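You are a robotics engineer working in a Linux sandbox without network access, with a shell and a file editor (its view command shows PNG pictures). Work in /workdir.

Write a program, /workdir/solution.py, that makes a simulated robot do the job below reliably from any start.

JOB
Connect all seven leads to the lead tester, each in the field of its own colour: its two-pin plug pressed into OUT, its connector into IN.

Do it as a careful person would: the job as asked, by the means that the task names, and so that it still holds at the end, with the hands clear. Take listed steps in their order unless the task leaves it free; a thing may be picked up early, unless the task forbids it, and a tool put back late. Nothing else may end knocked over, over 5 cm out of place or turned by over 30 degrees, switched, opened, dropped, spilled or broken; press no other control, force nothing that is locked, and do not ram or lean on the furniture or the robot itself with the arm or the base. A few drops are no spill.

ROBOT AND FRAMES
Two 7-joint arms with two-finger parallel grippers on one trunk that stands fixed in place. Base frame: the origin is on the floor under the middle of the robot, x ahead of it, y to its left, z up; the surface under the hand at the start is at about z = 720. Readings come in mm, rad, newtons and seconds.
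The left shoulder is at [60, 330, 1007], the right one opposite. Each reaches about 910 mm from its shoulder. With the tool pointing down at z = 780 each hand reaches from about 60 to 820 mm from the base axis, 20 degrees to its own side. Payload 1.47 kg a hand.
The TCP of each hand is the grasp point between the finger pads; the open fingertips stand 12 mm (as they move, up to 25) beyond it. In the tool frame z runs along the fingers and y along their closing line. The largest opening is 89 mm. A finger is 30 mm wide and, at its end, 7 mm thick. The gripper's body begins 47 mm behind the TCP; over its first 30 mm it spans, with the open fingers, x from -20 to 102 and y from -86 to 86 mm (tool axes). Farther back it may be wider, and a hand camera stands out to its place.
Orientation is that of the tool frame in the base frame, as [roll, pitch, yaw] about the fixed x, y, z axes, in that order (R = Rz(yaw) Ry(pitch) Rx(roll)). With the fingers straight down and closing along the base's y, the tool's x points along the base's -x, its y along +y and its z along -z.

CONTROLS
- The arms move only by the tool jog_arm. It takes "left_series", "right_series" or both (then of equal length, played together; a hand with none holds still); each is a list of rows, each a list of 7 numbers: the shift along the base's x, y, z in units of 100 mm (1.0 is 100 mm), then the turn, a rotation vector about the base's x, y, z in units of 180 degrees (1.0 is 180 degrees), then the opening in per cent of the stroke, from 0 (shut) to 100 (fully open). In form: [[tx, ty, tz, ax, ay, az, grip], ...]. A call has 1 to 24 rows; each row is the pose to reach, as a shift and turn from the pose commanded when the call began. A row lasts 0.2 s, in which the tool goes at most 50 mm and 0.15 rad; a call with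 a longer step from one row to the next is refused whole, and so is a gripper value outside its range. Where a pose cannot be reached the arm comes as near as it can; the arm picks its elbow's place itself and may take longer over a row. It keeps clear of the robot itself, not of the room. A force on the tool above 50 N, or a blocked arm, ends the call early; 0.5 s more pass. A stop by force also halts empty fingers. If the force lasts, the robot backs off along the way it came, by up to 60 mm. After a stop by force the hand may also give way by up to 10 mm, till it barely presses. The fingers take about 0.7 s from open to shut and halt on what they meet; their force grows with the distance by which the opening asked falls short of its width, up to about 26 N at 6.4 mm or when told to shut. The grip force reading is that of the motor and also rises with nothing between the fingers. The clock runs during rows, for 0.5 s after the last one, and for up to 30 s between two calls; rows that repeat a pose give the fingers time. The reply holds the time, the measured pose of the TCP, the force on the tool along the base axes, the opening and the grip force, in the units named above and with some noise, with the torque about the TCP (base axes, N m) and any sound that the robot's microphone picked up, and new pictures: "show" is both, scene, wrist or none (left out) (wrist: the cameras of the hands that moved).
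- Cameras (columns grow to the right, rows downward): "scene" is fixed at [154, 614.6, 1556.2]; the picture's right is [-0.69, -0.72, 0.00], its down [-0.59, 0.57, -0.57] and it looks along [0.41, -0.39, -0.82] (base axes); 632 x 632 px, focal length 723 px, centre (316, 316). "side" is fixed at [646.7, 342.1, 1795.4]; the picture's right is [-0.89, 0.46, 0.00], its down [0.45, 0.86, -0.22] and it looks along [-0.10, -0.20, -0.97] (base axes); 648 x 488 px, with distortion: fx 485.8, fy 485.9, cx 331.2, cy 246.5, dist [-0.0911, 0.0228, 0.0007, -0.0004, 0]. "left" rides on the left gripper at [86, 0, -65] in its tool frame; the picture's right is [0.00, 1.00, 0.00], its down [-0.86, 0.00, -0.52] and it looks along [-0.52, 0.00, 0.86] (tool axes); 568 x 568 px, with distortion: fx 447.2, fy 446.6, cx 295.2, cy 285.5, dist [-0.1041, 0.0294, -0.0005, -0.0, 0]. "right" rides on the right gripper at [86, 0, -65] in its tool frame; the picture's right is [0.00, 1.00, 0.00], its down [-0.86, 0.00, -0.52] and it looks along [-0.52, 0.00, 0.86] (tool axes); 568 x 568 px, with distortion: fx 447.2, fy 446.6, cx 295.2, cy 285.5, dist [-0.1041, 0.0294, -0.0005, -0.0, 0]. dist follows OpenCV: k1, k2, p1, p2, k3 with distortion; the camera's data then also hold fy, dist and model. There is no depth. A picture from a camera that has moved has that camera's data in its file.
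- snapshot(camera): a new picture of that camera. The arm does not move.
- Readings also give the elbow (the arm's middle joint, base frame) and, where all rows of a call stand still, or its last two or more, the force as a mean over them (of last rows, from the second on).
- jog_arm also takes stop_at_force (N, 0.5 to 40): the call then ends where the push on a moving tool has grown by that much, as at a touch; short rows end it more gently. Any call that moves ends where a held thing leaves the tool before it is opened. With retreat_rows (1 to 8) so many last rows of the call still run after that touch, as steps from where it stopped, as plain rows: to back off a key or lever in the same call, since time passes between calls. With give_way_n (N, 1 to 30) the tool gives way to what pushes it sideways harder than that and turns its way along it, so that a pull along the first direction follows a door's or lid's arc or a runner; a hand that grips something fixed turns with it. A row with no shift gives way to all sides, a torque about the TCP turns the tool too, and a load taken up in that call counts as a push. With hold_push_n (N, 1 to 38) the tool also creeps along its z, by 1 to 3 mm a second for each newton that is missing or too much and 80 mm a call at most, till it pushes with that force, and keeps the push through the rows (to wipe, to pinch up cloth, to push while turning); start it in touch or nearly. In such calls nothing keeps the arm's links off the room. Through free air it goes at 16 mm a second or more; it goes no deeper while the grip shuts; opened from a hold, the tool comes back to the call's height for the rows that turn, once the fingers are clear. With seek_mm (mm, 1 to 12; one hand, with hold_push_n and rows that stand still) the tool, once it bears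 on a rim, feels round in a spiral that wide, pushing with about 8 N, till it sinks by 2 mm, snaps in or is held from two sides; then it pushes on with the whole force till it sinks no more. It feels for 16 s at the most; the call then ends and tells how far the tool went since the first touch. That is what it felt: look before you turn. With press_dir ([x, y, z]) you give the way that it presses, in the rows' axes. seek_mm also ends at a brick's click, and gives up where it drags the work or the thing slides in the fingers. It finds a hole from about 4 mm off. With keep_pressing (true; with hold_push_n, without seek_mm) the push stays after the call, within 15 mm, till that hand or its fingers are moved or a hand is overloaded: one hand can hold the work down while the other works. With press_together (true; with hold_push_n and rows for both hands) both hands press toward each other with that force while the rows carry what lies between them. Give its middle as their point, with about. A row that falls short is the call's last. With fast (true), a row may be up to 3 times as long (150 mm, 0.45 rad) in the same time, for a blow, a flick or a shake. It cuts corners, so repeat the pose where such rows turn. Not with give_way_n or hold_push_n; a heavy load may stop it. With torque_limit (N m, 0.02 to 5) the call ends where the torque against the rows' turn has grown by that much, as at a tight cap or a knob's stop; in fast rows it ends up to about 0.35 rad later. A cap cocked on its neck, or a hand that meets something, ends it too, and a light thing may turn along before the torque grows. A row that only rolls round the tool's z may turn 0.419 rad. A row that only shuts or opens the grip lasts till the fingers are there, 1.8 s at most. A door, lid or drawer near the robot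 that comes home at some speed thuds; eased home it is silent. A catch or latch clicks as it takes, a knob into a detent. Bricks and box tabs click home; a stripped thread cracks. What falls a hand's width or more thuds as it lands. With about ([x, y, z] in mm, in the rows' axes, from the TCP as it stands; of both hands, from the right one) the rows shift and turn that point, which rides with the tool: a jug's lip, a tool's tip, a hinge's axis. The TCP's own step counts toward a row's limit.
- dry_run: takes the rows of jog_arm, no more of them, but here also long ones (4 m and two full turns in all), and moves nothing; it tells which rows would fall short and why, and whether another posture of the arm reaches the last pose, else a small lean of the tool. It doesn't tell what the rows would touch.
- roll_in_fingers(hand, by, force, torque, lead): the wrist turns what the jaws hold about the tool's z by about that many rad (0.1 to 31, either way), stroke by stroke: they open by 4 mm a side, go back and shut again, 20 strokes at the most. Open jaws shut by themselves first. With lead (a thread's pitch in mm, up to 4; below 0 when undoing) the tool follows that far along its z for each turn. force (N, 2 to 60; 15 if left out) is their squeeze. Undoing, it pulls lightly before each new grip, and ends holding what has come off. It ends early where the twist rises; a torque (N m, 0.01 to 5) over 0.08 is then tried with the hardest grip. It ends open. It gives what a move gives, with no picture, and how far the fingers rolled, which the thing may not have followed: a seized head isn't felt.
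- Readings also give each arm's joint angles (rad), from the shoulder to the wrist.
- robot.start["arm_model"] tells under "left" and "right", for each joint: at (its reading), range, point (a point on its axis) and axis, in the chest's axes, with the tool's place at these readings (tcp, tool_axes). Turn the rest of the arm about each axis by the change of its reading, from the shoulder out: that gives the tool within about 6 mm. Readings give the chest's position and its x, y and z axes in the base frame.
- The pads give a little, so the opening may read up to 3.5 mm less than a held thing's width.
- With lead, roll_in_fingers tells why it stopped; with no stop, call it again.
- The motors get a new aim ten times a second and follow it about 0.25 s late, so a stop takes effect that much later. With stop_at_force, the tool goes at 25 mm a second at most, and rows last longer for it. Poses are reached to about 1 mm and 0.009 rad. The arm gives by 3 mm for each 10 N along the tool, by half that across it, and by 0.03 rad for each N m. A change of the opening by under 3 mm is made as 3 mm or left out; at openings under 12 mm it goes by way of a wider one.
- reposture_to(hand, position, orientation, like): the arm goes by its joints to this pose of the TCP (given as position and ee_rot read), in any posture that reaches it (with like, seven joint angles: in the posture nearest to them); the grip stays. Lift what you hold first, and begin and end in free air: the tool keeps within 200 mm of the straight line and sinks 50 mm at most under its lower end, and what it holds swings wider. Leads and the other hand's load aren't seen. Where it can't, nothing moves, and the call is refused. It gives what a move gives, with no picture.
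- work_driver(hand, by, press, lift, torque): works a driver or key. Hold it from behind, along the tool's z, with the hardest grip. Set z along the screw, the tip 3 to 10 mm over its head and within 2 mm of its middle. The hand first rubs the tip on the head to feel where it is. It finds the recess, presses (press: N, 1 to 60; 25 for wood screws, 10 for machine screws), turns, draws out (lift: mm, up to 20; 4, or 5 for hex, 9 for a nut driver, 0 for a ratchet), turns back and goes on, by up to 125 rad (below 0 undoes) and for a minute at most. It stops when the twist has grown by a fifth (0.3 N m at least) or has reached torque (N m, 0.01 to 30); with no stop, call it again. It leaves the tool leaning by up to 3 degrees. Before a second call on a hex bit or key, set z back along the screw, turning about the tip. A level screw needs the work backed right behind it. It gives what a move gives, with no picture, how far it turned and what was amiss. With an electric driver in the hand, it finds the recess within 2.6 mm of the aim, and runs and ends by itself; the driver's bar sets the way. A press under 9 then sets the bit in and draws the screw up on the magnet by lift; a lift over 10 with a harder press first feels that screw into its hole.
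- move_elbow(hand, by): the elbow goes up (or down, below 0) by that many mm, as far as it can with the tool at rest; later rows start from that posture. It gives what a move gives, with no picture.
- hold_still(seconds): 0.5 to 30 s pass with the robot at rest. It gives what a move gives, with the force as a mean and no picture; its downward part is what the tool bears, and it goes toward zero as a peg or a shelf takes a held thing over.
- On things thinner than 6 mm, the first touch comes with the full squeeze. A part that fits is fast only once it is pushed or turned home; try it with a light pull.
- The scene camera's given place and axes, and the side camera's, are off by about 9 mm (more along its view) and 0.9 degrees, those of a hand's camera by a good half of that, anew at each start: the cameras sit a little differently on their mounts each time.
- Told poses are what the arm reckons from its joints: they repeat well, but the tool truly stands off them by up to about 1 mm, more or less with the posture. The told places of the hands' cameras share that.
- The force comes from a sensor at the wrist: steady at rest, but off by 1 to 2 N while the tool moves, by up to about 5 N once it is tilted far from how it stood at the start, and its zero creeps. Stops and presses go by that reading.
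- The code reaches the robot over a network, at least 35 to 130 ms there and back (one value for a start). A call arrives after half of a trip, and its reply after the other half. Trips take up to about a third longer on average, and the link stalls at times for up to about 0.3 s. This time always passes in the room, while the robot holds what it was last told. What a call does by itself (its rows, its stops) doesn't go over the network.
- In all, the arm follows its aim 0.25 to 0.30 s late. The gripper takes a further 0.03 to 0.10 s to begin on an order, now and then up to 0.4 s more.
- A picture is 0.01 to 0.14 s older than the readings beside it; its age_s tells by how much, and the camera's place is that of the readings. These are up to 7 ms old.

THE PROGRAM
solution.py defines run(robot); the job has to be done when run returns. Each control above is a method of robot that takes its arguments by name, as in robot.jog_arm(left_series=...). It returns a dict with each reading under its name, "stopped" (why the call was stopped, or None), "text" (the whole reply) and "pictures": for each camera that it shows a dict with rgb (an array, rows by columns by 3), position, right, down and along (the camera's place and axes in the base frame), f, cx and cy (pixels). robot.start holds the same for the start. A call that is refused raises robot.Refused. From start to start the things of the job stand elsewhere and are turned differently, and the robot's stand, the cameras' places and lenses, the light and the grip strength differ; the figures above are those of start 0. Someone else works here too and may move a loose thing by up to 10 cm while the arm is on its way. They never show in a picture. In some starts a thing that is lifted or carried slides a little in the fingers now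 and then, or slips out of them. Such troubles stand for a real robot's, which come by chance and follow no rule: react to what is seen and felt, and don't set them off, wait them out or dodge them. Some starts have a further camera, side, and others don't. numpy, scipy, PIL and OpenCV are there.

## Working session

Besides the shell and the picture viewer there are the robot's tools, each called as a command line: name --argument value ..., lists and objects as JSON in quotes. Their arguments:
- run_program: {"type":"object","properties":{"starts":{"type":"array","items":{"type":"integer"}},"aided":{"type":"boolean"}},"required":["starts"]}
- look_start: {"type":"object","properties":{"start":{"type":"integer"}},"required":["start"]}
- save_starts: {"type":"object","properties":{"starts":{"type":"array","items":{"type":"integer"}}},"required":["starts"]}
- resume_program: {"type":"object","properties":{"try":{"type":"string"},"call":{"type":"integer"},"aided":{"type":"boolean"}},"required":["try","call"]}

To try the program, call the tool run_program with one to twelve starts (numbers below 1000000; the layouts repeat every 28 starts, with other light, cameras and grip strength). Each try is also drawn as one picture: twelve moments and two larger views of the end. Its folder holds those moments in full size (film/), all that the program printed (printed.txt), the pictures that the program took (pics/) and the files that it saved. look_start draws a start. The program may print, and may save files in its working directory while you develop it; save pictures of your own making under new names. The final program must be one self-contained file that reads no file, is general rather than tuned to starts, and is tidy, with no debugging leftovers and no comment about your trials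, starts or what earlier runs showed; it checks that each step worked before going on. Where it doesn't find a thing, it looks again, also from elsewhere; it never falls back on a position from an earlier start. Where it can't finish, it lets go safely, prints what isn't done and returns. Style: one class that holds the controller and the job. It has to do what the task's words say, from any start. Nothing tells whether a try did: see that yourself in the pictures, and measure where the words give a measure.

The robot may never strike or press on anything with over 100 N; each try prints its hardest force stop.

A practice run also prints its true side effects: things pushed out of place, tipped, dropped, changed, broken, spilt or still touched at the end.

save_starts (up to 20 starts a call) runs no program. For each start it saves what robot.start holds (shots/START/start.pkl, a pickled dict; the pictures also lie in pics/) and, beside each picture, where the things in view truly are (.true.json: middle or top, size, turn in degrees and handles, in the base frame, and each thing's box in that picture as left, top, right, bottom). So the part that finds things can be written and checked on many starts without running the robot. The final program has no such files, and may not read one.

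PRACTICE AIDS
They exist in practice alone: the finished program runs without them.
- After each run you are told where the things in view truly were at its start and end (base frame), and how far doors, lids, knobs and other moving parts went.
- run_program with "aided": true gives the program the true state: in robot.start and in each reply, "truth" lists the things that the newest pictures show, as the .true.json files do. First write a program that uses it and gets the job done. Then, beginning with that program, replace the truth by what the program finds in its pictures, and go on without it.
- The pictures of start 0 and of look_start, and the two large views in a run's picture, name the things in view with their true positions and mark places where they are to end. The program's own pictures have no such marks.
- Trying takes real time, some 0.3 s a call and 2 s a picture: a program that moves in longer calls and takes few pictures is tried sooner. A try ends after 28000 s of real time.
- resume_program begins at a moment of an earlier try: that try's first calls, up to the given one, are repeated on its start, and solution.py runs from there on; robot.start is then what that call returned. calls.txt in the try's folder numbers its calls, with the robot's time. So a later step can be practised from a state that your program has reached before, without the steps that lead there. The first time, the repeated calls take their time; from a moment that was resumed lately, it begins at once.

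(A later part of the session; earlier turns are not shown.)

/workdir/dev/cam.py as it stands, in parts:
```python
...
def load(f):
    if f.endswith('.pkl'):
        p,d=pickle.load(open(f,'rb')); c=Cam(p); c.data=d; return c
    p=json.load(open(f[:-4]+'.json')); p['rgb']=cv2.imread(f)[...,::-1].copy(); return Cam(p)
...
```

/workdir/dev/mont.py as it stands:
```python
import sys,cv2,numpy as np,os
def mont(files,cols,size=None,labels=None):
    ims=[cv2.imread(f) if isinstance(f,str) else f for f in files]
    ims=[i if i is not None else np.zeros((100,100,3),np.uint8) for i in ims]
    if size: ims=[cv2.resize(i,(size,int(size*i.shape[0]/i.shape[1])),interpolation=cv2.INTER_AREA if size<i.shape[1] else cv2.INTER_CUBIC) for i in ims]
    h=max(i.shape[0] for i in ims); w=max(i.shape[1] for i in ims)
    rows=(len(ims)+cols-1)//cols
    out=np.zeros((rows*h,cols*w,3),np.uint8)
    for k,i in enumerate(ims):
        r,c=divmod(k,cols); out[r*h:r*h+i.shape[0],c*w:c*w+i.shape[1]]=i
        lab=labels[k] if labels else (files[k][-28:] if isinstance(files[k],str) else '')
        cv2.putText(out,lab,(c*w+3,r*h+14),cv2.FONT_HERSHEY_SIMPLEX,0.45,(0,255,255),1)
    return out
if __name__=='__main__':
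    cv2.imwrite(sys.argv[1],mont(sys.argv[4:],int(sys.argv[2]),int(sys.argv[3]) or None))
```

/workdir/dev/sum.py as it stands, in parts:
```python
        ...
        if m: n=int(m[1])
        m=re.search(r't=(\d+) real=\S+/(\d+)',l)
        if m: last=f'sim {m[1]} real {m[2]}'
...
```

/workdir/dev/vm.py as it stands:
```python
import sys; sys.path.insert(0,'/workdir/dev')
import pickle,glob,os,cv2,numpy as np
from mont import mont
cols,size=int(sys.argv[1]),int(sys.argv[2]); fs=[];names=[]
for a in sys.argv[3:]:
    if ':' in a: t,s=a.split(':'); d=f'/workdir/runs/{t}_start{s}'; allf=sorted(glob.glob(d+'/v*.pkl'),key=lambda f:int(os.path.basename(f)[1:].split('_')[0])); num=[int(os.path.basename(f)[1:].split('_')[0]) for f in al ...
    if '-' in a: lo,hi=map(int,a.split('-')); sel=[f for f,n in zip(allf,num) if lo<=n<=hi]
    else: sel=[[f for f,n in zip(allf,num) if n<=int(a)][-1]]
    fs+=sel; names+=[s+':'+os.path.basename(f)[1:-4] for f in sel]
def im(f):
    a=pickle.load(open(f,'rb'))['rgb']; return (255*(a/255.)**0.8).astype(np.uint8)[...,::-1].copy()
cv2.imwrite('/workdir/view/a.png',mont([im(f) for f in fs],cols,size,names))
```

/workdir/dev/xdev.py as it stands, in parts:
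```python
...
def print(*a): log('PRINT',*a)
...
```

View /workdir/view/a.png

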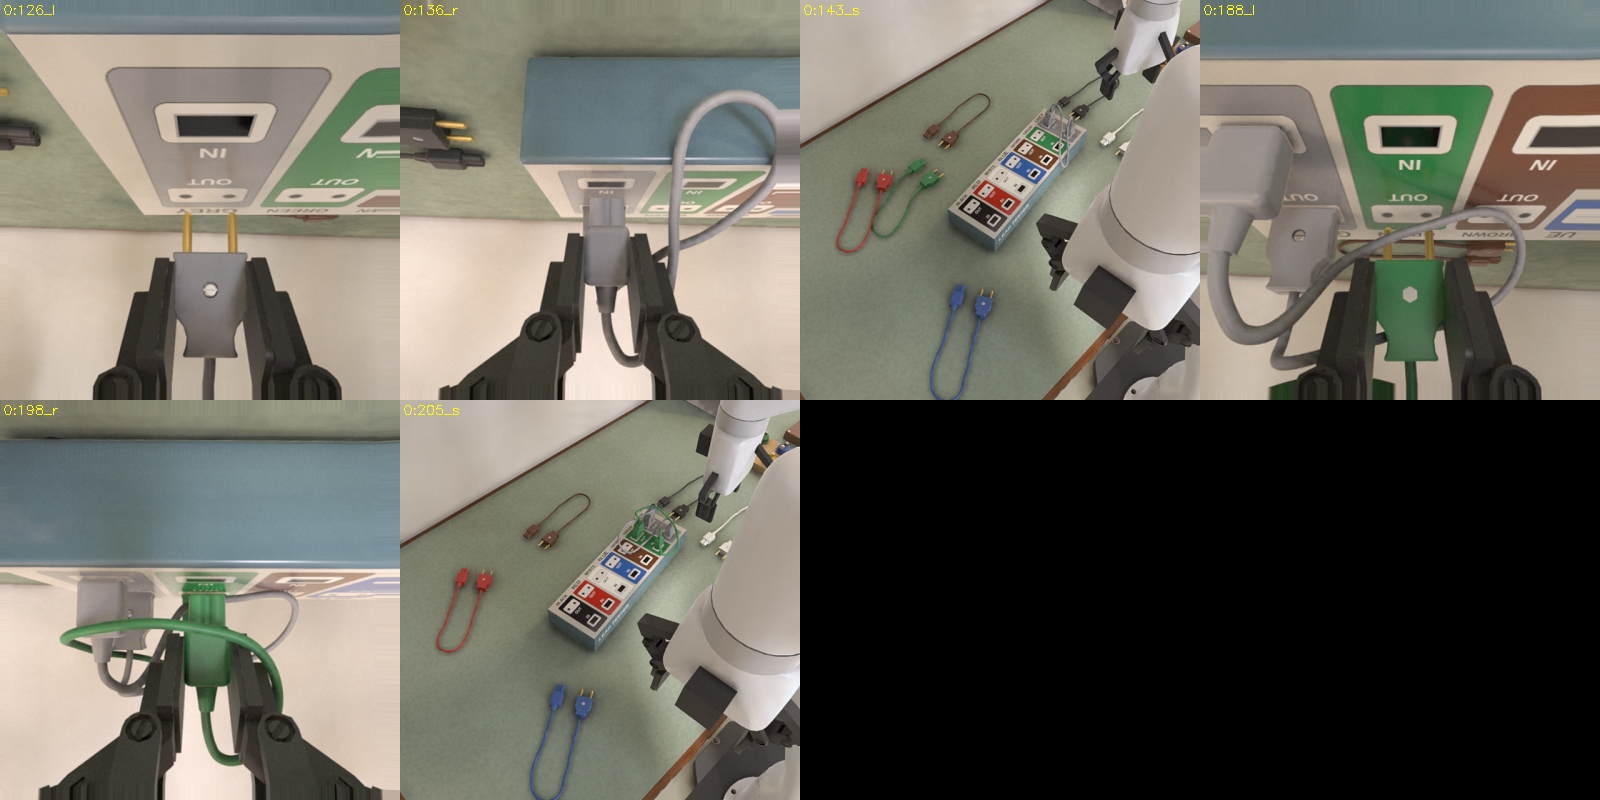

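```bash
cd /workdir && grep -E "^    #(288|289|290|291|292|293|295|296|297|298|303|304|305|594|595|596) " runs/028_start0/log.txt | sed -E 's/q=\[[^]]*\]//; s/real=\S+//; s/hardest press.*N//' | cut -c1-330; grep -n "commanded" runs/028_start*/log.txt | sed -E 's/.*(; the commanded.*)/\1/' | cut -c1-150 | sort | uniq -c | sort -rn | head -5; ls runs/028_start0 | grep -v pkl; sed -n '292,294p' runs/028_start0/calls.txt | cut -c1-600
```

```text
    #288 jog l n=2 t=501  p=[581.3, 95.7, 808.9] F=[1.3, -0.6, 0.1] gap=28.3  the left tool went since the first touch: [0.0, -0.6, -7.6] stopped in row 2 (left hand): it sank and bears again, or is held from two sides; the commanded pose is now the measured one
    #289 jog l n=1 t=502  p=[581.2, 95.8, 808.7] F=[0.2, 0.2, -0.6] gap=35.9 
    #290 jog l n=2 t=503  p=[584.3, 96.9, 813.1] F=[-0.1, 0.0, -0.5] gap=35.9 
    #291 jog l n=1 t=504  p=[584.3, 96.5, 813.3] F=[0.4, -1.3, 0.2] gap=28.1 
    #292 jog l n=10 t=506  p=[586.9, 96.6, 805.0] F=[-13.4, 6.4, 36.1] gap=28.3 
    #293 jog l n=3 t=507  p=[586.7, 97.0, 805.5] F=[6.7, -2.4, -0.5] gap=28.3 
    #295 jog l n=13 t=516  p=[569.1, 167.9, 836.3] F=[0.2, 0.0, -0.5] gap=28.3 
    #296 jog l n=7 t=518  p=[572.6, 168.1, 824.1] F=[0.1, 0.2, -0.6] gap=28.3 
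    #297 jog l n=1 t=519  p=[572.6, 168.1, 826.0] F=[0.1, 0.1, -0.6] gap=28.3 
    #298 jog l n=6 t=523  p=[585.9, 85.9, 826.9] F=[-0.8, 3.0, 0.4] gap=28.3 
    #303 jog l n=2 t=534  p=[586.4, 96.5, 806.7] F=[0.5, -0.2, 1.4] gap=28.3  the left tool went since the first touch: [0.1, -0.5, -7.0] stopped in row 2 (left hand): it sank and bears again, or is held from two sides; the commanded pose is now the measured one
    #304 jog l n=10 t=537  p=[586.9, 95.9, 806.0] F=[-16.0, 8.4, 35.7] gap=28.3 
    #305 jog l n=3 t=538  p=[586.7, 96.4, 807.0] F=[1.7, 0.0, -2.4] gap=28.3 
    #594 jog l n=10 t=1132  p=[578.8, 94.1, 806.2] F=[-14.3, 6.4, 36.5] gap=28.9  heard: snap
    #595 jog l n=1 t=1134  p=[579.1, 94.6, 807.3] F=[0.6, 0.9, 0.5] gap=37.7 
    #596 jog l n=3 t=1136  p=[541.0, 88.5, 826.2] F=[1.0, 0.8, -0.2] gap=37.7 
    132 ; the commanded pose is now the measured one
     47 ; the commanded pose now lies on the row's line, as far along as the tool got
calls.txt
film
film.png
log.txt
pics
printed.txt
solution.py
292 506.2 s jog_arm
293 507.4 s jog_arm
294 507.5 s snapshot
```

```bash
cd /workdir && for a in "1 610 626" "3 500 507" "3 635 650" "4 566 573" "5 256 263" "5 748 766" "7 81 88"; do echo "== $a"; E=70 W=60 python dev/sg.py 028 $a | tr '\n' ' ' | sed 's/the left tool went since the first touch//g; s/the right tool went since the first touch//g; s/row 2 ([a-z]* hand): it[^»]*//g' | cut -c1-1000; echo; done; python dev/vm.py 4 400 028:1 611 616 028:3 501 636 641 028:4 567 028:5 257 749 753 028:7 82
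```

```text
== 1 610 626
 610LOOKl P[520,305,785] y102 t0 C[465,295,807] y102 t1 inhand l [ 1 0 2]; 611l(450,292,826)g20.8 612l(451,292,819)F5,3,7 «: [-0.3, -0.7, -5.5]» 613l(447,292,840) >line_up left 614LOOKl P[520,305,785] y102 t0 C[460,296,821] y104 t4 inhand l [0 0 2]; >plough left ((0,72),(0,-13),(0,0),(16,0),(-16,0)) 615l(436,362,829) 616l(436,363,818) 617l(435,361,820) 618l(452,288,820) «row 6 (left hand): touch» 619l(450,292,820) 620l(467,295,822) 621l(434,288,820) 622l(451,292,827) 623l(450,292,806) «: [-1.0, 0.6, -14.1] heard: sn» 624l(451,293,805)F1,4,3g30.0 625l(408,284,839) 626l(368,284,981) 

== 3 500 507
 500LOOKl P[672,85,813] y89 t2 C[641,-145,905] y73 t45 inhand r [ 1 1 -2] inhand l [-2 0 0]; 501l(657,86,830)g28.4 502l(655,84,811)F3,1,0 «: [-2.4, -1.4, -10.9] row 2 (l» >shift_grip left 503l(655,84,811)g36.0 504l(662,86,813) 505l(661,84,814)g28.4 506l(662,84,804)F-14,7,34 «heard: snap» 507l(662,85,805)F0,3,1g37.2 

== 3 635 650
 635LOOKr P[671,132,785] y89 t0 C[614,132,806] y89 t1 inhand r [3 2 0]; 636r(599,134,827)g20.8 637r(599,135,814) «: [-1.1, 0.6, -6.6] row 2 (ri» 638r(598,135,836) >line_up right 639LOOKr P[671,132,785] y89 t0 C[614,133,814] y89 t3 inhand r [3 1 1]; >plough right ((0,72),(0,-13),(0,0),(16,0),(-16,0)) 640r(601,207,831) 641r(600,206,824) «row 6 (right hand): touch» 642r(600,207,826) 643r(598,121,826) 644r(600,134,826) 645r(615,135,826) 646r(583,134,826) 647r(599,134,829) 648r(599,134,809) «: [-0.8, 0.4, -10.7] heard: s» 649r(599,134,809)g30.0 650r(558,136,846) 

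== 4 566 573
 566LOOKl P[611,137,809] y94 t1 C[600,-93,906] y73 t45 inhand r [0 0 1] inhand l [0 1 2]; 567l(598,138,828)g28.3 568l(598,139,811) «: [-0.9, 0.2, -7.5] row 2 (lef» >shift_grip left 569l(598,139,811)g35.9 570l(602,137,814) 571l(603,138,814)g27.9 572l(603,138,807)F-13,10,35 «heard: snap» 573l(603,139,808)g37.2 

== 5 256 263
 256LOOKr 257r(496,4,825)g20.8 258r(496,4,807)F3,-2,2g21.3 «: [-0.9, 0.4, -6.6] row 2 (ri» >shift_grip right 259r(496,4,807)g28.9 260r(499,4,811) 261r(500,3,811)F1,-4,3g21.3 262r(501,3,804)F-8,-14,35 «heard: snap» 263r(501,3,804)g29.7 

== 5 748 766
 748LOOKl P[616,169,808] y75 t2 C[520,-41,911] y73 t54 inhand l [2 0 0] inhand r [-1 0 0]; 749l(611,171,826)F-2,-3,4g28.1 750l(611,171,813)F0,-1,3 «: [-1.1, 0.0, -11.5] row 2 (le» 751l(611,170,836) >line_up left 752LOOKl P[616,169,815] y75 t2 C[519,-38,910] y74 t54 inhand l [2 0 0] inhand r [-1 0 1]; >plough left ((0,72),(0,-13),(0,0),(16,0),(-16,0)) 753l(630,242,829) 754l(630,241,823) «row 6 (left hand): touch» 755l(631,241,825) 756l(611,163,829)F0,0,3 «row 6 (left hand): touch» 757l(610,172,822) 758l(626,167,825)F-3,-3,2 759l(597,177,825) 760l(612,171,827) 761l(611,172,809) «: [-0.6, 1.3, -9.5] row 2 (lef» >shift_grip left 762l(612,173,811)F0,-1,3g35.9 763l(614,170,813)F0,0,4 764l(614,170,813)F-1,-1,5g28.1 765l(616,170,808)F-15,5,34 «heard: snap» 766l(616,170,810)F-1,0,3g37.3 

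== 7 81 88
 81LOOKl 82l(604,-72,828)g28.5 83l(604,-73,808) «: [-1.0, -0.6, -8.2] row 2 (le» >shift_grip left 84l(603,-73,808)g36.0 85l(608,-72,812) 86l(609,-72,812)g28.5 87l(610,-72,804)F-15,11,36 «heard: snap» 88l(610,-72,804)g37.1 
```

View /workdir/view/a.png

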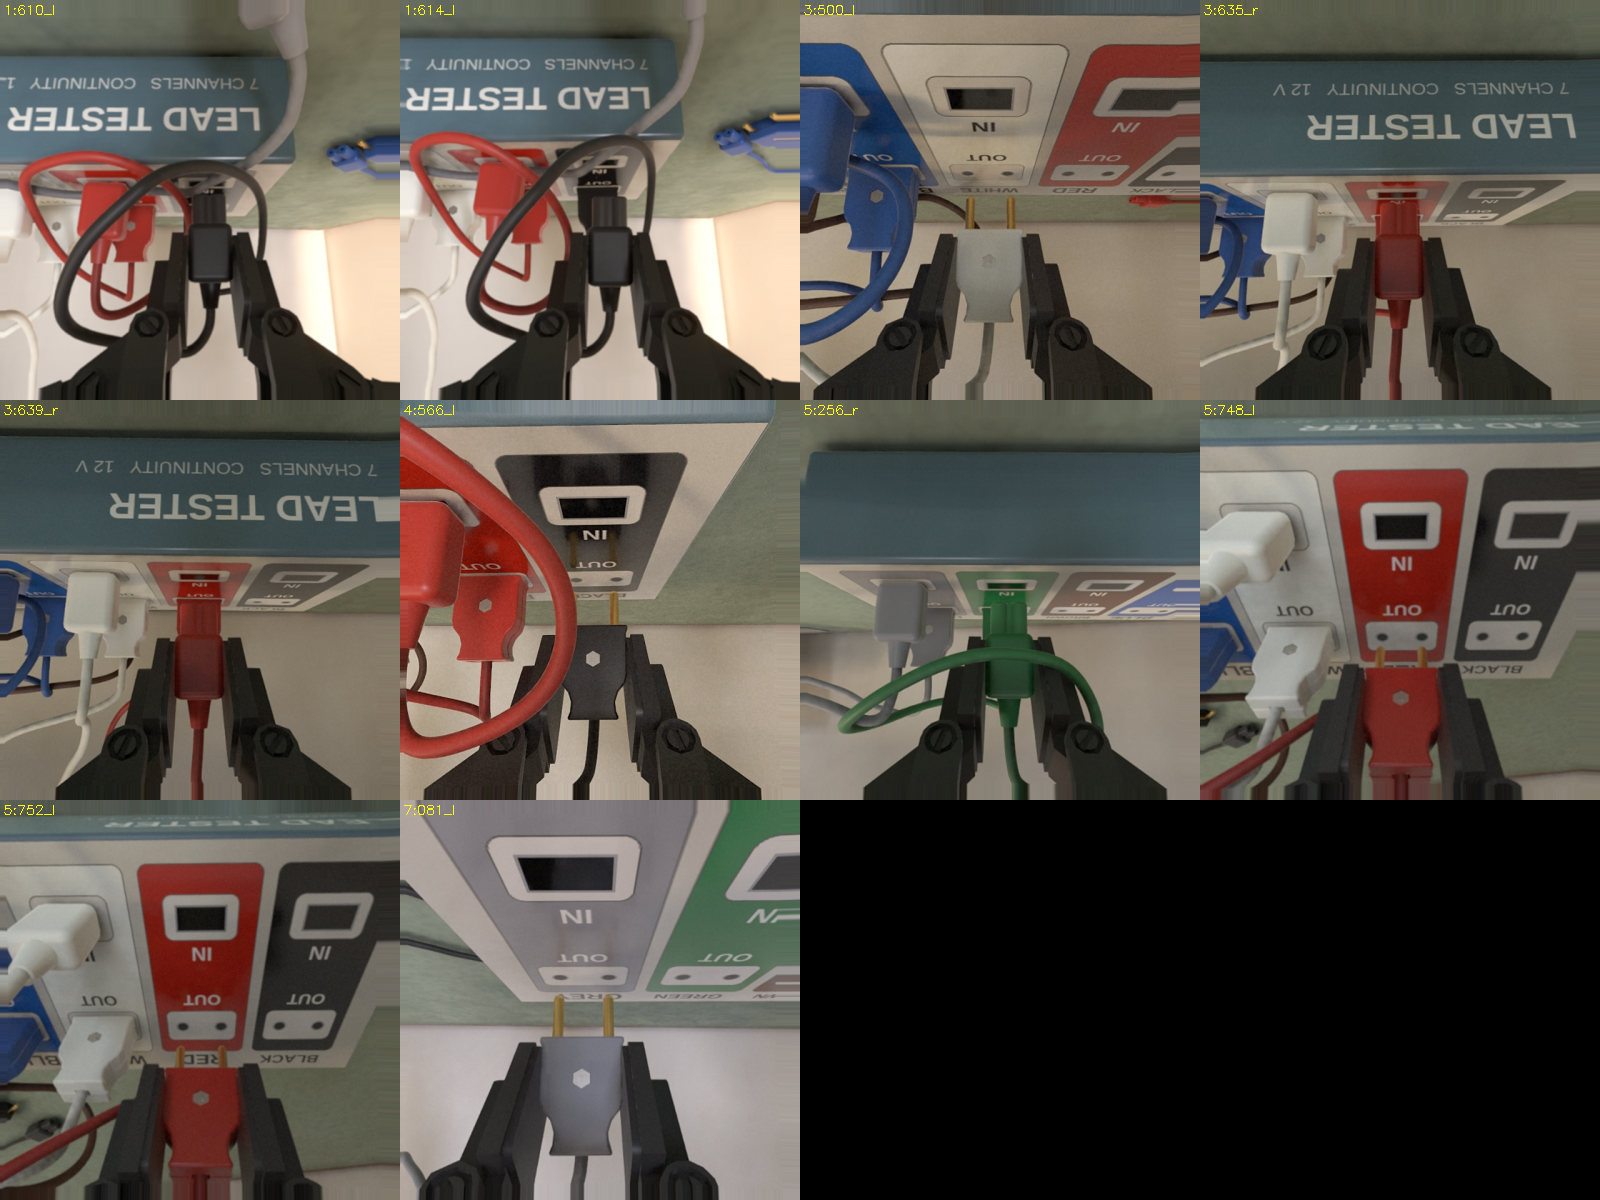

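```bash
cd /workdir && grep -h "TESTER MOVED" runs/028_start*/log.txt | cut -c1-160; python - <<'EOF'
import pickle,glob,os
for f in sorted(glob.glob('/workdir/runs/028_start3/v*_[lr].pkl'))[::9]:
    v=pickle.load(open(f,'rb'))
    t=[x for x in v['truth'] if x['name']=='lead tester']
    if t: print(os.path.basename(f)[1:-4],t[0].get('centre',t[0].get('top')),t[0]['yaw'],end='; ')
EOF
echo; W=150 python dev/sg.py 028 3 60 140
```

```text
TESTER MOVED [669.7  37.2 776.5] x=[100  -2   0] z=[  0   0 100] -> [671.9  37.9 776.5] x=[100  -2   0] z=[  0   0 100]
TESTER MOVED [671.9  37.9 776.5] x=[100  -2   0] z=[  0   0 100] -> [669.4  37.9 776.5] x=[100  -2   0] z=[  0   0 100]
TESTER MOVED [669.4  37.9 776.5] x=[100  -2   0] z=[  0   0 100] -> [671.4  37.7 776.5] x=[100  -2   0] z=[  0   0 100]
TESTER MOVED [671.4  37.7 776.5] x=[100  -2   0] z=[  0   0 100] -> [668.7  37.1 776.5] x=[100  -2   0] z=[  0   0 100]

 62LOOKr 63LOOKl
fits 2 ('hanging',) pfit(like=0.76 score=1093 [416.4 -51.6 840.8] x=[-2 5 -100] z=[-98 19 3]) pfit(like=0.76 score=1099 [416.5 -51.6 840.7] x=[-2 5 -1
polished 2 [417.5 -51.4 839.3] x=[3 5 -100] z=[-98 20 -2]
<see_hanging (<[417.5 -51.4 839.3] x=[3 5 -100] z=[-98 20 -2]>,(s,s)) [22.4s]
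>close_in left('grey', 'plug') <[417.5 -51.4 839.3] x=[3 5 -100] z=[-98 20 -2]> (s,s) 64l(315,-37,955) 65LOOKl
polished 3 [417.6 -51.5 839.9] x=[2 5 -100] z=[-98 18 -1] 66l(363,-45,905)g58.0 67l(403,-49,861) 68l(403,-49,861)g28.4 69l(403,-49,861)
>put_down right
>come_abreast 70r(448,-199,1071)g21.6 71r(448,-198,1071) 72l(402,20,932) 73repr(448,-199,1070) 74repr(448,-198,1070) 75l(430,110,930) 76l(430,176,912) «row 13 (right hand): touch»
<put_down SETBACK stopped in row 13 (right hand): the force on the tool changed by as much as was asked; the commanded pose now lies on the row's line
>put_down right
>come_abreast 77l(431,109,930) 78l(430,177,912) «row 13 (right hand): touch»
<put_down SETBACK stopped in row 13 (right hand): the force on the tool changed by as much as was asked; the commanded pose now lies on the row's line
>let_go
>put_down right
>come_abreast 79l(430,110,930) 80l(429,177,911) «row 13 (right hand): touch»
<put_down SETBACK stopped in row 13 (right hand): the force on the tool changed by as much as was asked; the commanded pose now lies on the row's line 81r(412,-16,774) «row 1 (right hand): touch» 82r(412,-16,774)g30.0 83r(411,-16,829) 84r(371,-86,979) 85r(372,-86,979)
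>put_down left 86r(372,-87,1012) 87repr(202,-418,1121) 88l(430,190,1140) 89l(430,20,773) 90l(430,20,748) «row 3 (left hand): touch» 91l(429,20,748)g37.2 92l(429,61,784) 93l(390,61,980) 94l(390,61,980)
>look_closely grey [430.1 -1. 733.4] 95l(387,-25,924) 96LOOKl 97l(400,126,880) 98LOOKl
fits 2 () pfit(like=0.84 score=1968 [431.2 -1.5 727.5] x=[2 -100 0] z=[0 0 100]) pfit(like=0.84 score=1951 [431.2 -1.5 727.5] x=[2 -100 0] z=[0 0 100]
fits 2 () cfit(like=0.81 score=1685 [459.4 81.6 727.] x=[43 -90 0] z=[0 0 100]) cfit(like=0.80 score=1672 [459.4 81.6 727.] x=[43 -90 0] z=[0 0 100])
>aim plan(left plug pick [430.9 20.4 747.4] x=[1 -50 87] z=[1 -87 -50] grip [-22. 0. 19.9] x=[50 0 87] z=[87 0 -50] w=28.0 cost=1.8) 99l(431,20,817) 100LOOKl 101l(430,21,773)g42.4 102l(430,20,748) 103l(430,21,748)g28.0 104l(463,44,1160) 105l(485,59,1160)
>catch right 106repr(323,42,1048) 107r(324,41,1046) 113LOOKl 114LOOKr
fits 2 ('hanging',) cfit(like=0.49 score=910 [435.6 123.3 888.2] x=[-65 68 -34] z=[42 69 59])
polished 2 [436. 123.7 887.8] x=[-65 68 -34] z=[42 69 59]
<see_hanging (<[436. 123.7 887.8] x=[-65 68 -34] z=[42 69 59]>,(s,s)) [13.3s]
>present right (grey,connector) <[436. 123.7 887.8] x=[-65 68 -34] z=[42 69 59]> 115l(362,30,1135)F12,-12,12 116l(355,48,1121) «row 3 (right hand): the force on the tool passed its limit at 50 N (the readings are from after the stop) (hand on the other arm)»
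<present SETBACK stopped in row 3 (right hand): the force on the tool passed its limit at 50 N (the readings are from after the stop) (hand on the oth
<catch SETBACK stopped in row 3 (right hand): the force on the tool passed its limit at 50 N (the readings are from after the stop) (hand on the other
>catch right
#117 reposture_to REFUSED it found no way there; nothing moved 118r(202,-416,1121) 119l(485,59,1159) 120r(323,42,1047) 130LOOKl 131LOOKr
fits 2 ('hanging',) cfit(like=0.49 score=894 [436.5 124.1 887.9] x=[-64 69 -34] z=[42 69 59])
polished 2 [436.9 124.4 887.6] x=[-64 69 -34] z=[42 69 60]
<see_hanging (<[436.9 124.4 887.6] x=[-64 69 -34] z=[42 69 60]>,(s,s)) [11.0s]
>present right (grey,connector) <[436.9 124.4 887.6] x=[-64 69 -34] z=[42 69 60]> 132l(363,30,1135)F11,-11,11 133l(353,48,1120)F14,-2,7
<present [430. 60. 850.] [10.7s]
#134 reposture_to REFUSED it found no way there; nothing moved
#135 reposture_to REFUSED it found no way there; nothing moved 136r(310,12,1050) «row 3 (right hand): the force on the tool passed its limit at 50 N (the readings are from after the stop)»
<see_hanging SETBACK stopped in row 3 (right hand): the force on the tool passed its limit at 50 N (the readings are from after the stop); the command
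<catch SETBACK stopped in row 3 (right hand): the force on the tool passed its limit at 50 N (the readings are from after the stop); the commanded pos
>let_go
>put_down left 137repr(203,-418,1121) 138l(430,69,876) 139l(430,20,770) 140l(430,20,748) «row 3 (left hand): touch»
```

```bash
cd /workdir && W=210 python dev/sg.py 028 3 37 62 | head -20; W=150 python dev/sg.py 028 1 39 152; python dev/vm.py 4 400 028:3 44-66 
```

```text
 37LOOKl
>aim plan(right connector~ pick [864.7 -172.3 752.7] x=[15 52 84] z=[47 71 -52] grip [-20.6 0. 26.] x=[53 0 85] z=[85 0 -53] w=21.0 cost=17.1) 38l(627,200,1019) 39repl(202,418,1122) 40r(856,-169,823) 41LOOKr 42r(862,-168,778)g34.8 43r(866,-170,753)F-1,0,3 44r(866,-170,753)F-1,-1,4g23.2 45r(552,-155,1159)g21.6 46r(485,-60,1159)
>catch left 47repl(323,-42,1047) 48l(324,-40,1047) 62LOOKr
 39LOOKl
>aim plan(right connector~ pick [808.8 -89.9 754.6] x=[-11 94 33] z=[23 35 -91] grip [-14.1 0. 28.6] x=[94 0 34] z=[34 0 -94] w=21.0 cost=13.8) 40l(544,292,1017) 41repl(203,418,1121) 42r(792,-91,823) 43LOOKr 44r(802,-89,778)g34.8 45r(809,-90,755) 46r(809,-89,755)g22.0 47r(545,-131,1159) 48r(464,-60,1160)
>catch left 49repr(464,-60,1160) 50repr(464,-59,1160) 51repl(303,-41,1047) 52l(303,-41,1047) 66LOOKr 67LOOKl
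fits 2 ('hanging',) pfit(like=0.66 score=1125 [388.4 -49.3 814.1] x=[-2 4 -100] z=[-99 13 2]) pfit(like=0.66 score=1129 [388.4 -49.3 814.] x=[-1 4 -10
polished 2 [389.1 -49.1 813.2] x=[2 4 -100] z=[-99 13 -1]
<see_hanging (<[389.1 -49.1 813.2] x=[2 4 -100] z=[-99 13 -1]>,(s,s)) [21.7s]
>close_in left('grey', 'plug') <[389.1 -49.1 813.2] x=[2 4 -100] z=[-99 13 -1]> (s,s) 68l(287,-41,930) 69LOOKl
polished 3 [389.3 -49.2 812.8] x=[1 4 -100] z=[-99 11 -1] 70l(334,-47,878)g58.0 71l(376,-48,835) 72l(376,-48,835)g28.1 73l(376,-48,835)
>put_down right
>come_abreast 74r(421,-198,1045) 75r(421,-198,1044) 76l(374,22,905) 77repl(375,22,905) 78repl(375,22,905) 79repr(421,-198,1044) 80repr(421,-198,1044) 81l(375,110,930) 82l(362,180,910) 83r(380,-11,762) «row 1 (right hand): touch» 84r(380,-11,762)g30.4 85r(380,-10,818) 86r(339,-80,980) 87r(339,-80,980)
>catch right 88r(339,-81,1012) 89repr(202,-418,1121) 90l(404,114,1160) 91l(441,60,1160) 92repl(441,60,1161) 93repl(441,60,1161) 94repl(441,60,1161) 95repr(278,42,1046) 96r(279,40,1047) 102LOOKl 103LOOKr
fits 2 ('hanging',) cfit(like=0.23 score=819 [382.5 121.7 872.6] x=[15 20 -97] z=[43 -89 -12]) cfit(like=0.19 score=821 [382.6 121.7 872.9] x=[15 20 -
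fits 2 ('any',) cfit(like=0.42 score=836 [377.5 123.2 864.5] x=[-49 -25 83] z=[-53 85 -5]) cfit(like=0.37 score=904 [382. 120.2 878.6] x=[-96 -12 -24]
polished 2 [377.9 123.1 864.5] x=[-38 -26 89] z=[-43 90 8]
<see_hanging (<[377.9 123.1 864.5] x=[-38 -26 89] z=[-43 90 8]>,(s,s)) [10.5s]
>present right (grey,connector) <[377.9 123.1 864.5] x=[-38 -26 89] z=[-43 90 8]>
<present SETBACK its hanging end cannot be got at
<catch SETBACK its hanging end cannot be got at
>catch right 104repl(441,60,1160) 105repl(441,60,1160) 106repl(441,60,1160) 107r(279,41,1047) 113LOOKl 114LOOKr
fits 2 ('hanging',) cfit(like=0.22 score=822 [382.6 121.8 872.5] x=[15 20 -97] z=[45 -88 -11]) cfit(like=0.15 score=823 [381.2 122.2 869.1] x=[18 20 -
fits 2 ('any',) cfit(like=0.41 score=841 [377.3 123.2 864.3] x=[-49 -25 83] z=[53 -85 5]) cfit(like=0.36 score=910 [382. 120.2 878.4] x=[-96 -12 -25] 
polished 2 [377.9 123.1 864.3] x=[-37 -26 89] z=[44 -90 -7]
<see_hanging (<[377.9 123.1 864.3] x=[-37 -26 89] z=[44 -90 -7]>,(s,s)) [6.5s]
>present right (grey,connector) <[377.9 123.1 864.3] x=[-37 -26 89] z=[44 -90 -7]>
<present SETBACK its hanging end cannot be got at
<catch SETBACK its hanging end cannot be got at
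>let_go
>put_down left 115repr(203,-418,1121) 116l(359,190,1008) 117l(382,79,773) 118l(381,80,748) «row 3 (left hand): touch» 119l(381,80,748)g36.9 120l(373,120,784) 121l(333,120,980) 122l(334,120,980)
>look_closely grey [385.8 58.7 733.9] 123l(350,26,924) 124LOOKl 125l(361,169,893) 126LOOKl
fits 2 () pfit(like=0.85 score=1984 [329.7 67.3 727.5] x=[-3 -100 0] z=[0 0 100]) pfit(like=0.85 score=1977 [329.7 67.4 727.5] x=[-3 -100 0] z=[0 0 10
fits 2 ()
>aim plan(left plug pick [330.4 89.3 746.4] x=[-2 -50 87] z=[-3 -87 -50] grip [-22. 0. 18.9] x=[50 0 87] z=[87 0 -50] w=28.0 cost=1.1) 127l(330,90,816) 128LOOKl 129l(331,89,771)g42.0 130l(330,89,747) 131l(330,89,747)g28.1 132l(395,72,1161) 133l(441,60,1159)
>catch right 134repr(278,42,1047) 135r(279,40,1047) 141LOOKl 142LOOKr
fits 2 ('hanging',) cfit(like=0.28 score=792 [377.4 125.3 865.5] x=[32 27 -91] z=[4 95 30]) cfit(like=0.26 score=794 [377.4 125.3 865.5] x=[31 27 -91]
fits 2 ('any',) cfit(like=0.34 score=779 [375.8 125.4 863.9] x=[-45 -18 87] z=[-29 95 4]) cfit(like=0.28 score=792 [377.4 125.3 865.4] x=[32 27 -91] z
polished 2 [376.4 125.4 863.5] x=[-34 -18 92] z=[-26 96 9]
<see_hanging (<[376.4 125.4 863.5] x=[-34 -18 92] z=[-26 96 9]>,(s,s)) [11.5s]
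>present right (grey,connector) <[376.4 125.4 863.5] x=[-34 -18 92] z=[-26 96 9]>
<present SETBACK its hanging end cannot be got at
<catch SETBACK its hanging end cannot be got at
>catch right 143r(279,41,1048) 149LOOKl 150LOOKr
fits 2 ('hanging',) cfit(like=0.26 score=802 [379.3 124.6 869.] x=[21 22 -95] z=[36 -93 -13]) cfit(like=0.22 score=803 [379.2 124.5 869.1] x=[21 22 -9
fits 2 ('any',) cfit(like=0.35 score=776 [375.5 125.1 863.6] x=[-46 -18 87] z=[29 -96 -4]) cfit(like=0.26 score=802 [379.2 124.6 869.] x=[21 22 -95] z
polished 2 [376. 125.4 862.6] x=[-31 -18 93] z=[25 -96 -10]
<see_hanging (<[376. 125.4 862.6] x=[-31 -18 93] z=[25 -96 -10]>,(s,s)) [10.9s]
>present right (grey,connector) <[376. 125.4 862.6] x=[-31 -18 93] z=[25 -96 -10]>
<present SETBACK its hanging end cannot be got at
<catch SETBACK its hanging end cannot be got at
>let_go
>put_down left 151repr(203,-418,1121) 152l(359,189,1008)
```

View /workdir/view/a.png

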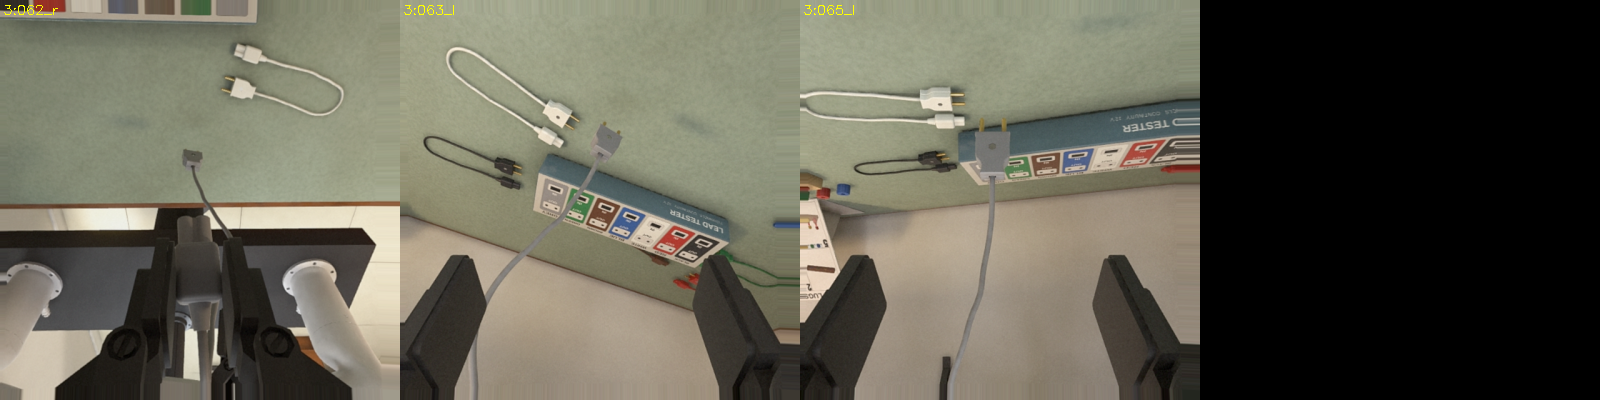

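```bash
cd /workdir && cat > dev/zoom.py <<'EOF'
# zoom.py half size cols TRY:START n,x,y,z ...  crops round a place
import sys; sys.path.insert(0,'/workdir/dev')
import pickle,glob,os,cv2,numpy as np
from mont import mont
half,size,cols=map(int,sys.argv[1:4]); ims=[];names=[]
for a in sys.argv[4:]:
    if ':' in a: t,s=a.split(':'); continue
    n,*p=a.split(','); v=pickle.load(open(glob.glob(f'/workdir/runs/{t}_start{s}/v{int(n):03d}_[lr].pkl')[0],'rb'))
    q=np.linalg.inv(v['pose'])@np.append(np.array(p,float),1); u=q[:2]/q[2]*447+320; h=int(half*447/q[2])
    im=cv2.getRectSubPix(v['rgb'],(2*h,2*h),tuple(map(float,u)))
    ims.append(cv2.resize((255*(im/255.)**0.7).astype(np.uint8)[...,::-1],(size,size),interpolation=cv2.INTER_CUBIC)); names.append(f'{s}:{n}')
cv2.imwrite('/workdir/view/a.png',mont(ims,cols,size,names))
EOF
W=150 python dev/sg.py 028 1 152 260 | cut -c1-420 | tail -32; python dev/zoom.py 90 380 4 028:1 102,380,122,870 103,380,122,870 141,377,125,865 142,377,125,865
```

```text
fits 2 ('hanging',) cfit(like=0.25 score=797 [379.6 121.7 869.3] x=[20 21 -96] z=[37 -92 -12]) cfit(like=0.20 score=798 [379.5 121.9 868.8] x=[22 21 -
fits 2 ('any',) cfit(like=0.24 score=789 [378.5 122.3 866.2] x=[29 22 -93] z=[36 -93 -11]) cfit(like=0.24 score=797 [379.6 121.8 869.2] x=[20 21 -96]  187l(410,10,1150) 188r(278,41,1048) 198LOOKl 199LOOKr
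fits 2 ('hanging',) cfit(like=0.34 score=1038 [354.5 70.1 865.7] x=[11 16 -98] z=[35 -93 -11]) cfit(like=0.34 score=1039 [354.4 70.1 865.7] x=[11 16 -
polished 2 [354. 69.2 867.3] x=[2 13 -99] z=[40 -91 -12]
<see_hanging (<[354. 69.2 867.3] x=[2 13 -99] z=[40 -91 -12]>,(s,s)) [21.2s]
>present right (grey,connector) <[354. 69.2 867.3] x=[2 13 -99] z=[40 -91 -12]> 200l(459,96,1132)
<present [385.5 60. 850.] [2.9s] 201r(280,41,1047) 211LOOKl 212LOOKr
fits 2 ('hanging',) cfit(like=0.49 score=1086 [385.9 56.3 852.1] x=[-30 -80 -51] z=[90 -5 -44]) cfit(like=0.49 score=1081 [385.9 56.3 852.1] x=[-30 -8
polished 2 [386.1 56.7 851.7] x=[-29 -79 -53] z=[90 -3 -44]
<see_hanging (<[386.1 56.7 851.7] x=[-29 -79 -53] z=[90 -3 -44]>,(s,s)) [10.5s]
>present right (grey,connector) <[386.1 56.7 851.7] x=[-29 -79 -53] z=[90 -3 -44]> 213l(398,142,1131)
<present [385.5 60. 850.] [2.3s] 214repl(398,142,1130) 215repl(398,142,1131) 216r(278,42,1047) 222LOOKl 223LOOKr
fits 2 ('hanging',) cfit(like=0.59 score=1090 [387.9 60.8 849.2] x=[47 -72 -51] z=[-57 -69 46]) cfit(like=0.58 score=1084 [387.9 60.9 849.2] x=[47 -72
polished 2 [388.4 60.8 848.5] x=[47 -72 -52] z=[-60 -69 41]
<see_hanging (<[388.4 60.8 848.5] x=[47 -72 -52] z=[-60 -69 41]>,(s,s)) [8.3s]
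>close_in right('grey', 'connector') <[388.4 60.8 848.5] x=[47 -72 -52] z=[-60 -69 41]> (s,s) 224r(272,67,950) 225LOOKr
polished 3 [388.4 61.1 849.] x=[47 -72 -51] z=[-57 -69 44] 226r(325,66,907)g50.8 227r(371,64,866) 228r(371,64,866)g21.2 229r(371,64,866)
>gather
>come_abreast 230l(416,213,1076) 231l(416,214,1075) 232l(416,214,1076) 233r(371,-5,936) 234repl(416,212,1076) 235repl(417,213,1076) 236repl(417,213,1076) 237l(375,110,930) 238l(484,8,948)F4,-3,0 «row 19 (left hand): touch»
<gather SETBACK stopped in row 19 (left hand): the force on the tool changed by as much as was asked; the commanded pose now lies on the row's line, a
>gather
>come_abreast 239l(374,111,929) 240l(481,8,946)F3,-2,1 «row 19 (right hand): the force on the tool passed its limit at 50 N (the readings are from after the stop)»
<gather SETBACK stopped in row 19 (right hand): the force on the tool passed its limit at 50 N (the readings are from after the stop); the commanded p
>let_go
>put_down right
>come_abreast 241l(375,111,929) 242l(362,180,911) 243r(380,-10,763) «row 2 (right hand): touch» 244r(380,-10,763)g30.0 245r(380,-10,818) 246r(340,-81,980) 247r(340,-81,980)
>put_down left 248r(340,-81,1012) 249repr(202,-418,1121) 250l(347,250,1140) 251l(382,80,771) 252l(382,80,746) «row 3 (left hand): touch» 253l(382,80,746)g36.9 254l(372,127,774) 255l(332,128,980) 256l(332,127,980)
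>look_closely grey [386.5 58.7 727.5] 257l(380,22,920) 258LOOKl 259l(357,172,884) 260LOOKl
fits 2 () pfit(like=0.76 score=1621 [385.1 68.8 734.7] x=[48 -81 -34] z=[26 51 -82]) pfit(like=0.75 score=1610 [385.1 68.9 734.8] x=[48 -81 -34] z=[28
fits 2 ()
>let_go
>aim plan(left plug pick [629.4 430.6 746.4] x=[-7 -49 87] z=[-12 -86 -50] grip [-22. 0. 18.9] x=[50 0 87] z=[87 0 -50] w=28.0 cost=2.4)
```

View /workdir/view/a.png

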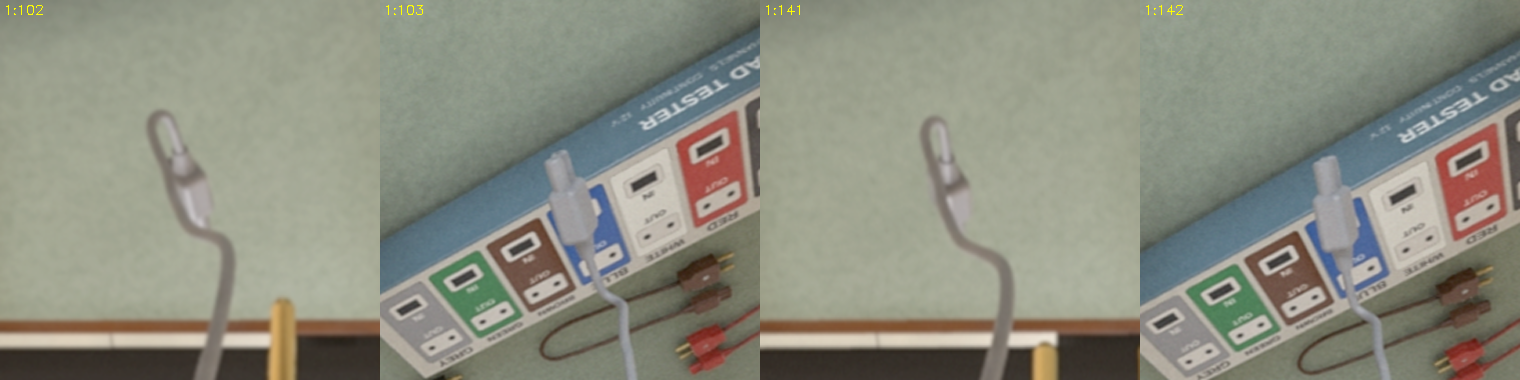

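```bash
cd /workdir && W=190 python dev/sg.py 028 1 385 415 | cut -c1-330 | head -24; python dev/vm.py 4 400 028:1 385-414
```

```text
 385r(410,96,980)
>let_go
>locate blue 387r(409,95,1012) 388repr(202,-417,1121) 389l(502,372,1035) 390LOOKl P[496,444,727] y157 t90 C[545,425,727] y157 t90; 391l(434,557,1018) 392LOOKl
fits 2 () pfit(like=0.86 score=2089 [497.9 445.6 727.5] x=[-38 -92 0] z=[0 0 100]) cfit(like=0.86 score=1839 [546.3 427.3 727.] x=[-39 -92 0] z=[0 0 100])
>look_closely blue [497.9 445.6 727.5] 393l(446,409,913) 394LOOKl 395l(397,535,869) 396LOOKl
fits 2 () cfit(like=0.89 score=1823 [546.4 427.3 727.] x=[-39 -92 0] z=[0 0 100]) pfit(like=0.87 score=2006 [498.1 445.7 727.5] x=[-38 -93 0] z=[0 0 100])
fits 2 () pfit(like=0.88 score=1994 [498.1 445.7 727.5] x=[-38 -92 0] z=[0 0 100]) pfit(like=0.87 score=2006 [498.1 445.7 727.5] x=[-38 -93 0] z=[0 0 100])
>aim plan(left connector~ pick [564.2 437.6 755.8] x=[-34 -71 62] z=[-55 -38 -74] grip [-19. 0. 29.8] x=[77 0 64] z=[64 0 -77] w=21.0 cost=17.3) 397l(397,534,1028) 398repl(520,415,1032) 399l(579,427,824) 400LOOKl 401l(568,433,780)g34.4 402l(563,438,754) 403l(563,438,755)g0.0 404l(563,438,755)g10.0 405l(594,459,796) 406l(593,459,
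>locate blue 407l(532,366,1038) 408LOOKl P[496,444,727] y157 t90 C[526,433,727] y149 t90; 409l(496,562,1031) 410LOOKl
fits 2 () pfit(like=0.83 score=2081 [496.9 445.2 727.5] x=[-38 -92 0] z=[0 0 100]) cfit(like=0.78 score=1855 [526.8 434.6 727.] x=[-53 -85 0] z=[0 0 100])
>look_closely blue [496.9 445.2 727.5] 411l(500,405,919) 412LOOKl 413l(388,514,875) 414LOOKl
fits 2 () pfit(like=0.78 score=1984 [497.5 445.9 727.5] x=[-38 -92 0] z=[0 0 100]) pfit(like=0.78 score=1994 [497.5 445.9 727.5] x=[-38 -92 0] z=[0 0 100])
fits 2 () cfit(like=0.82 score=1766 [527.5 435.2 727.] x=[-52 -85 0] z=[0 0 100]) cfit(like=0.81 score=1775 [527.5 435.2 727.] x=[-52 -85 0] z=[0 0 100])
>let_go
>let_go
>let_go
>let_go
>let_go
>let_go
>aim plan(right connector pick [444.5 -107.1 749.3] x=[-32 63 71] z=[-32 63 -71] grip [-19.8 0. 22.3] x=[71 0 71] z=[71 0 -71] w=21.0 cost=1.7)
```

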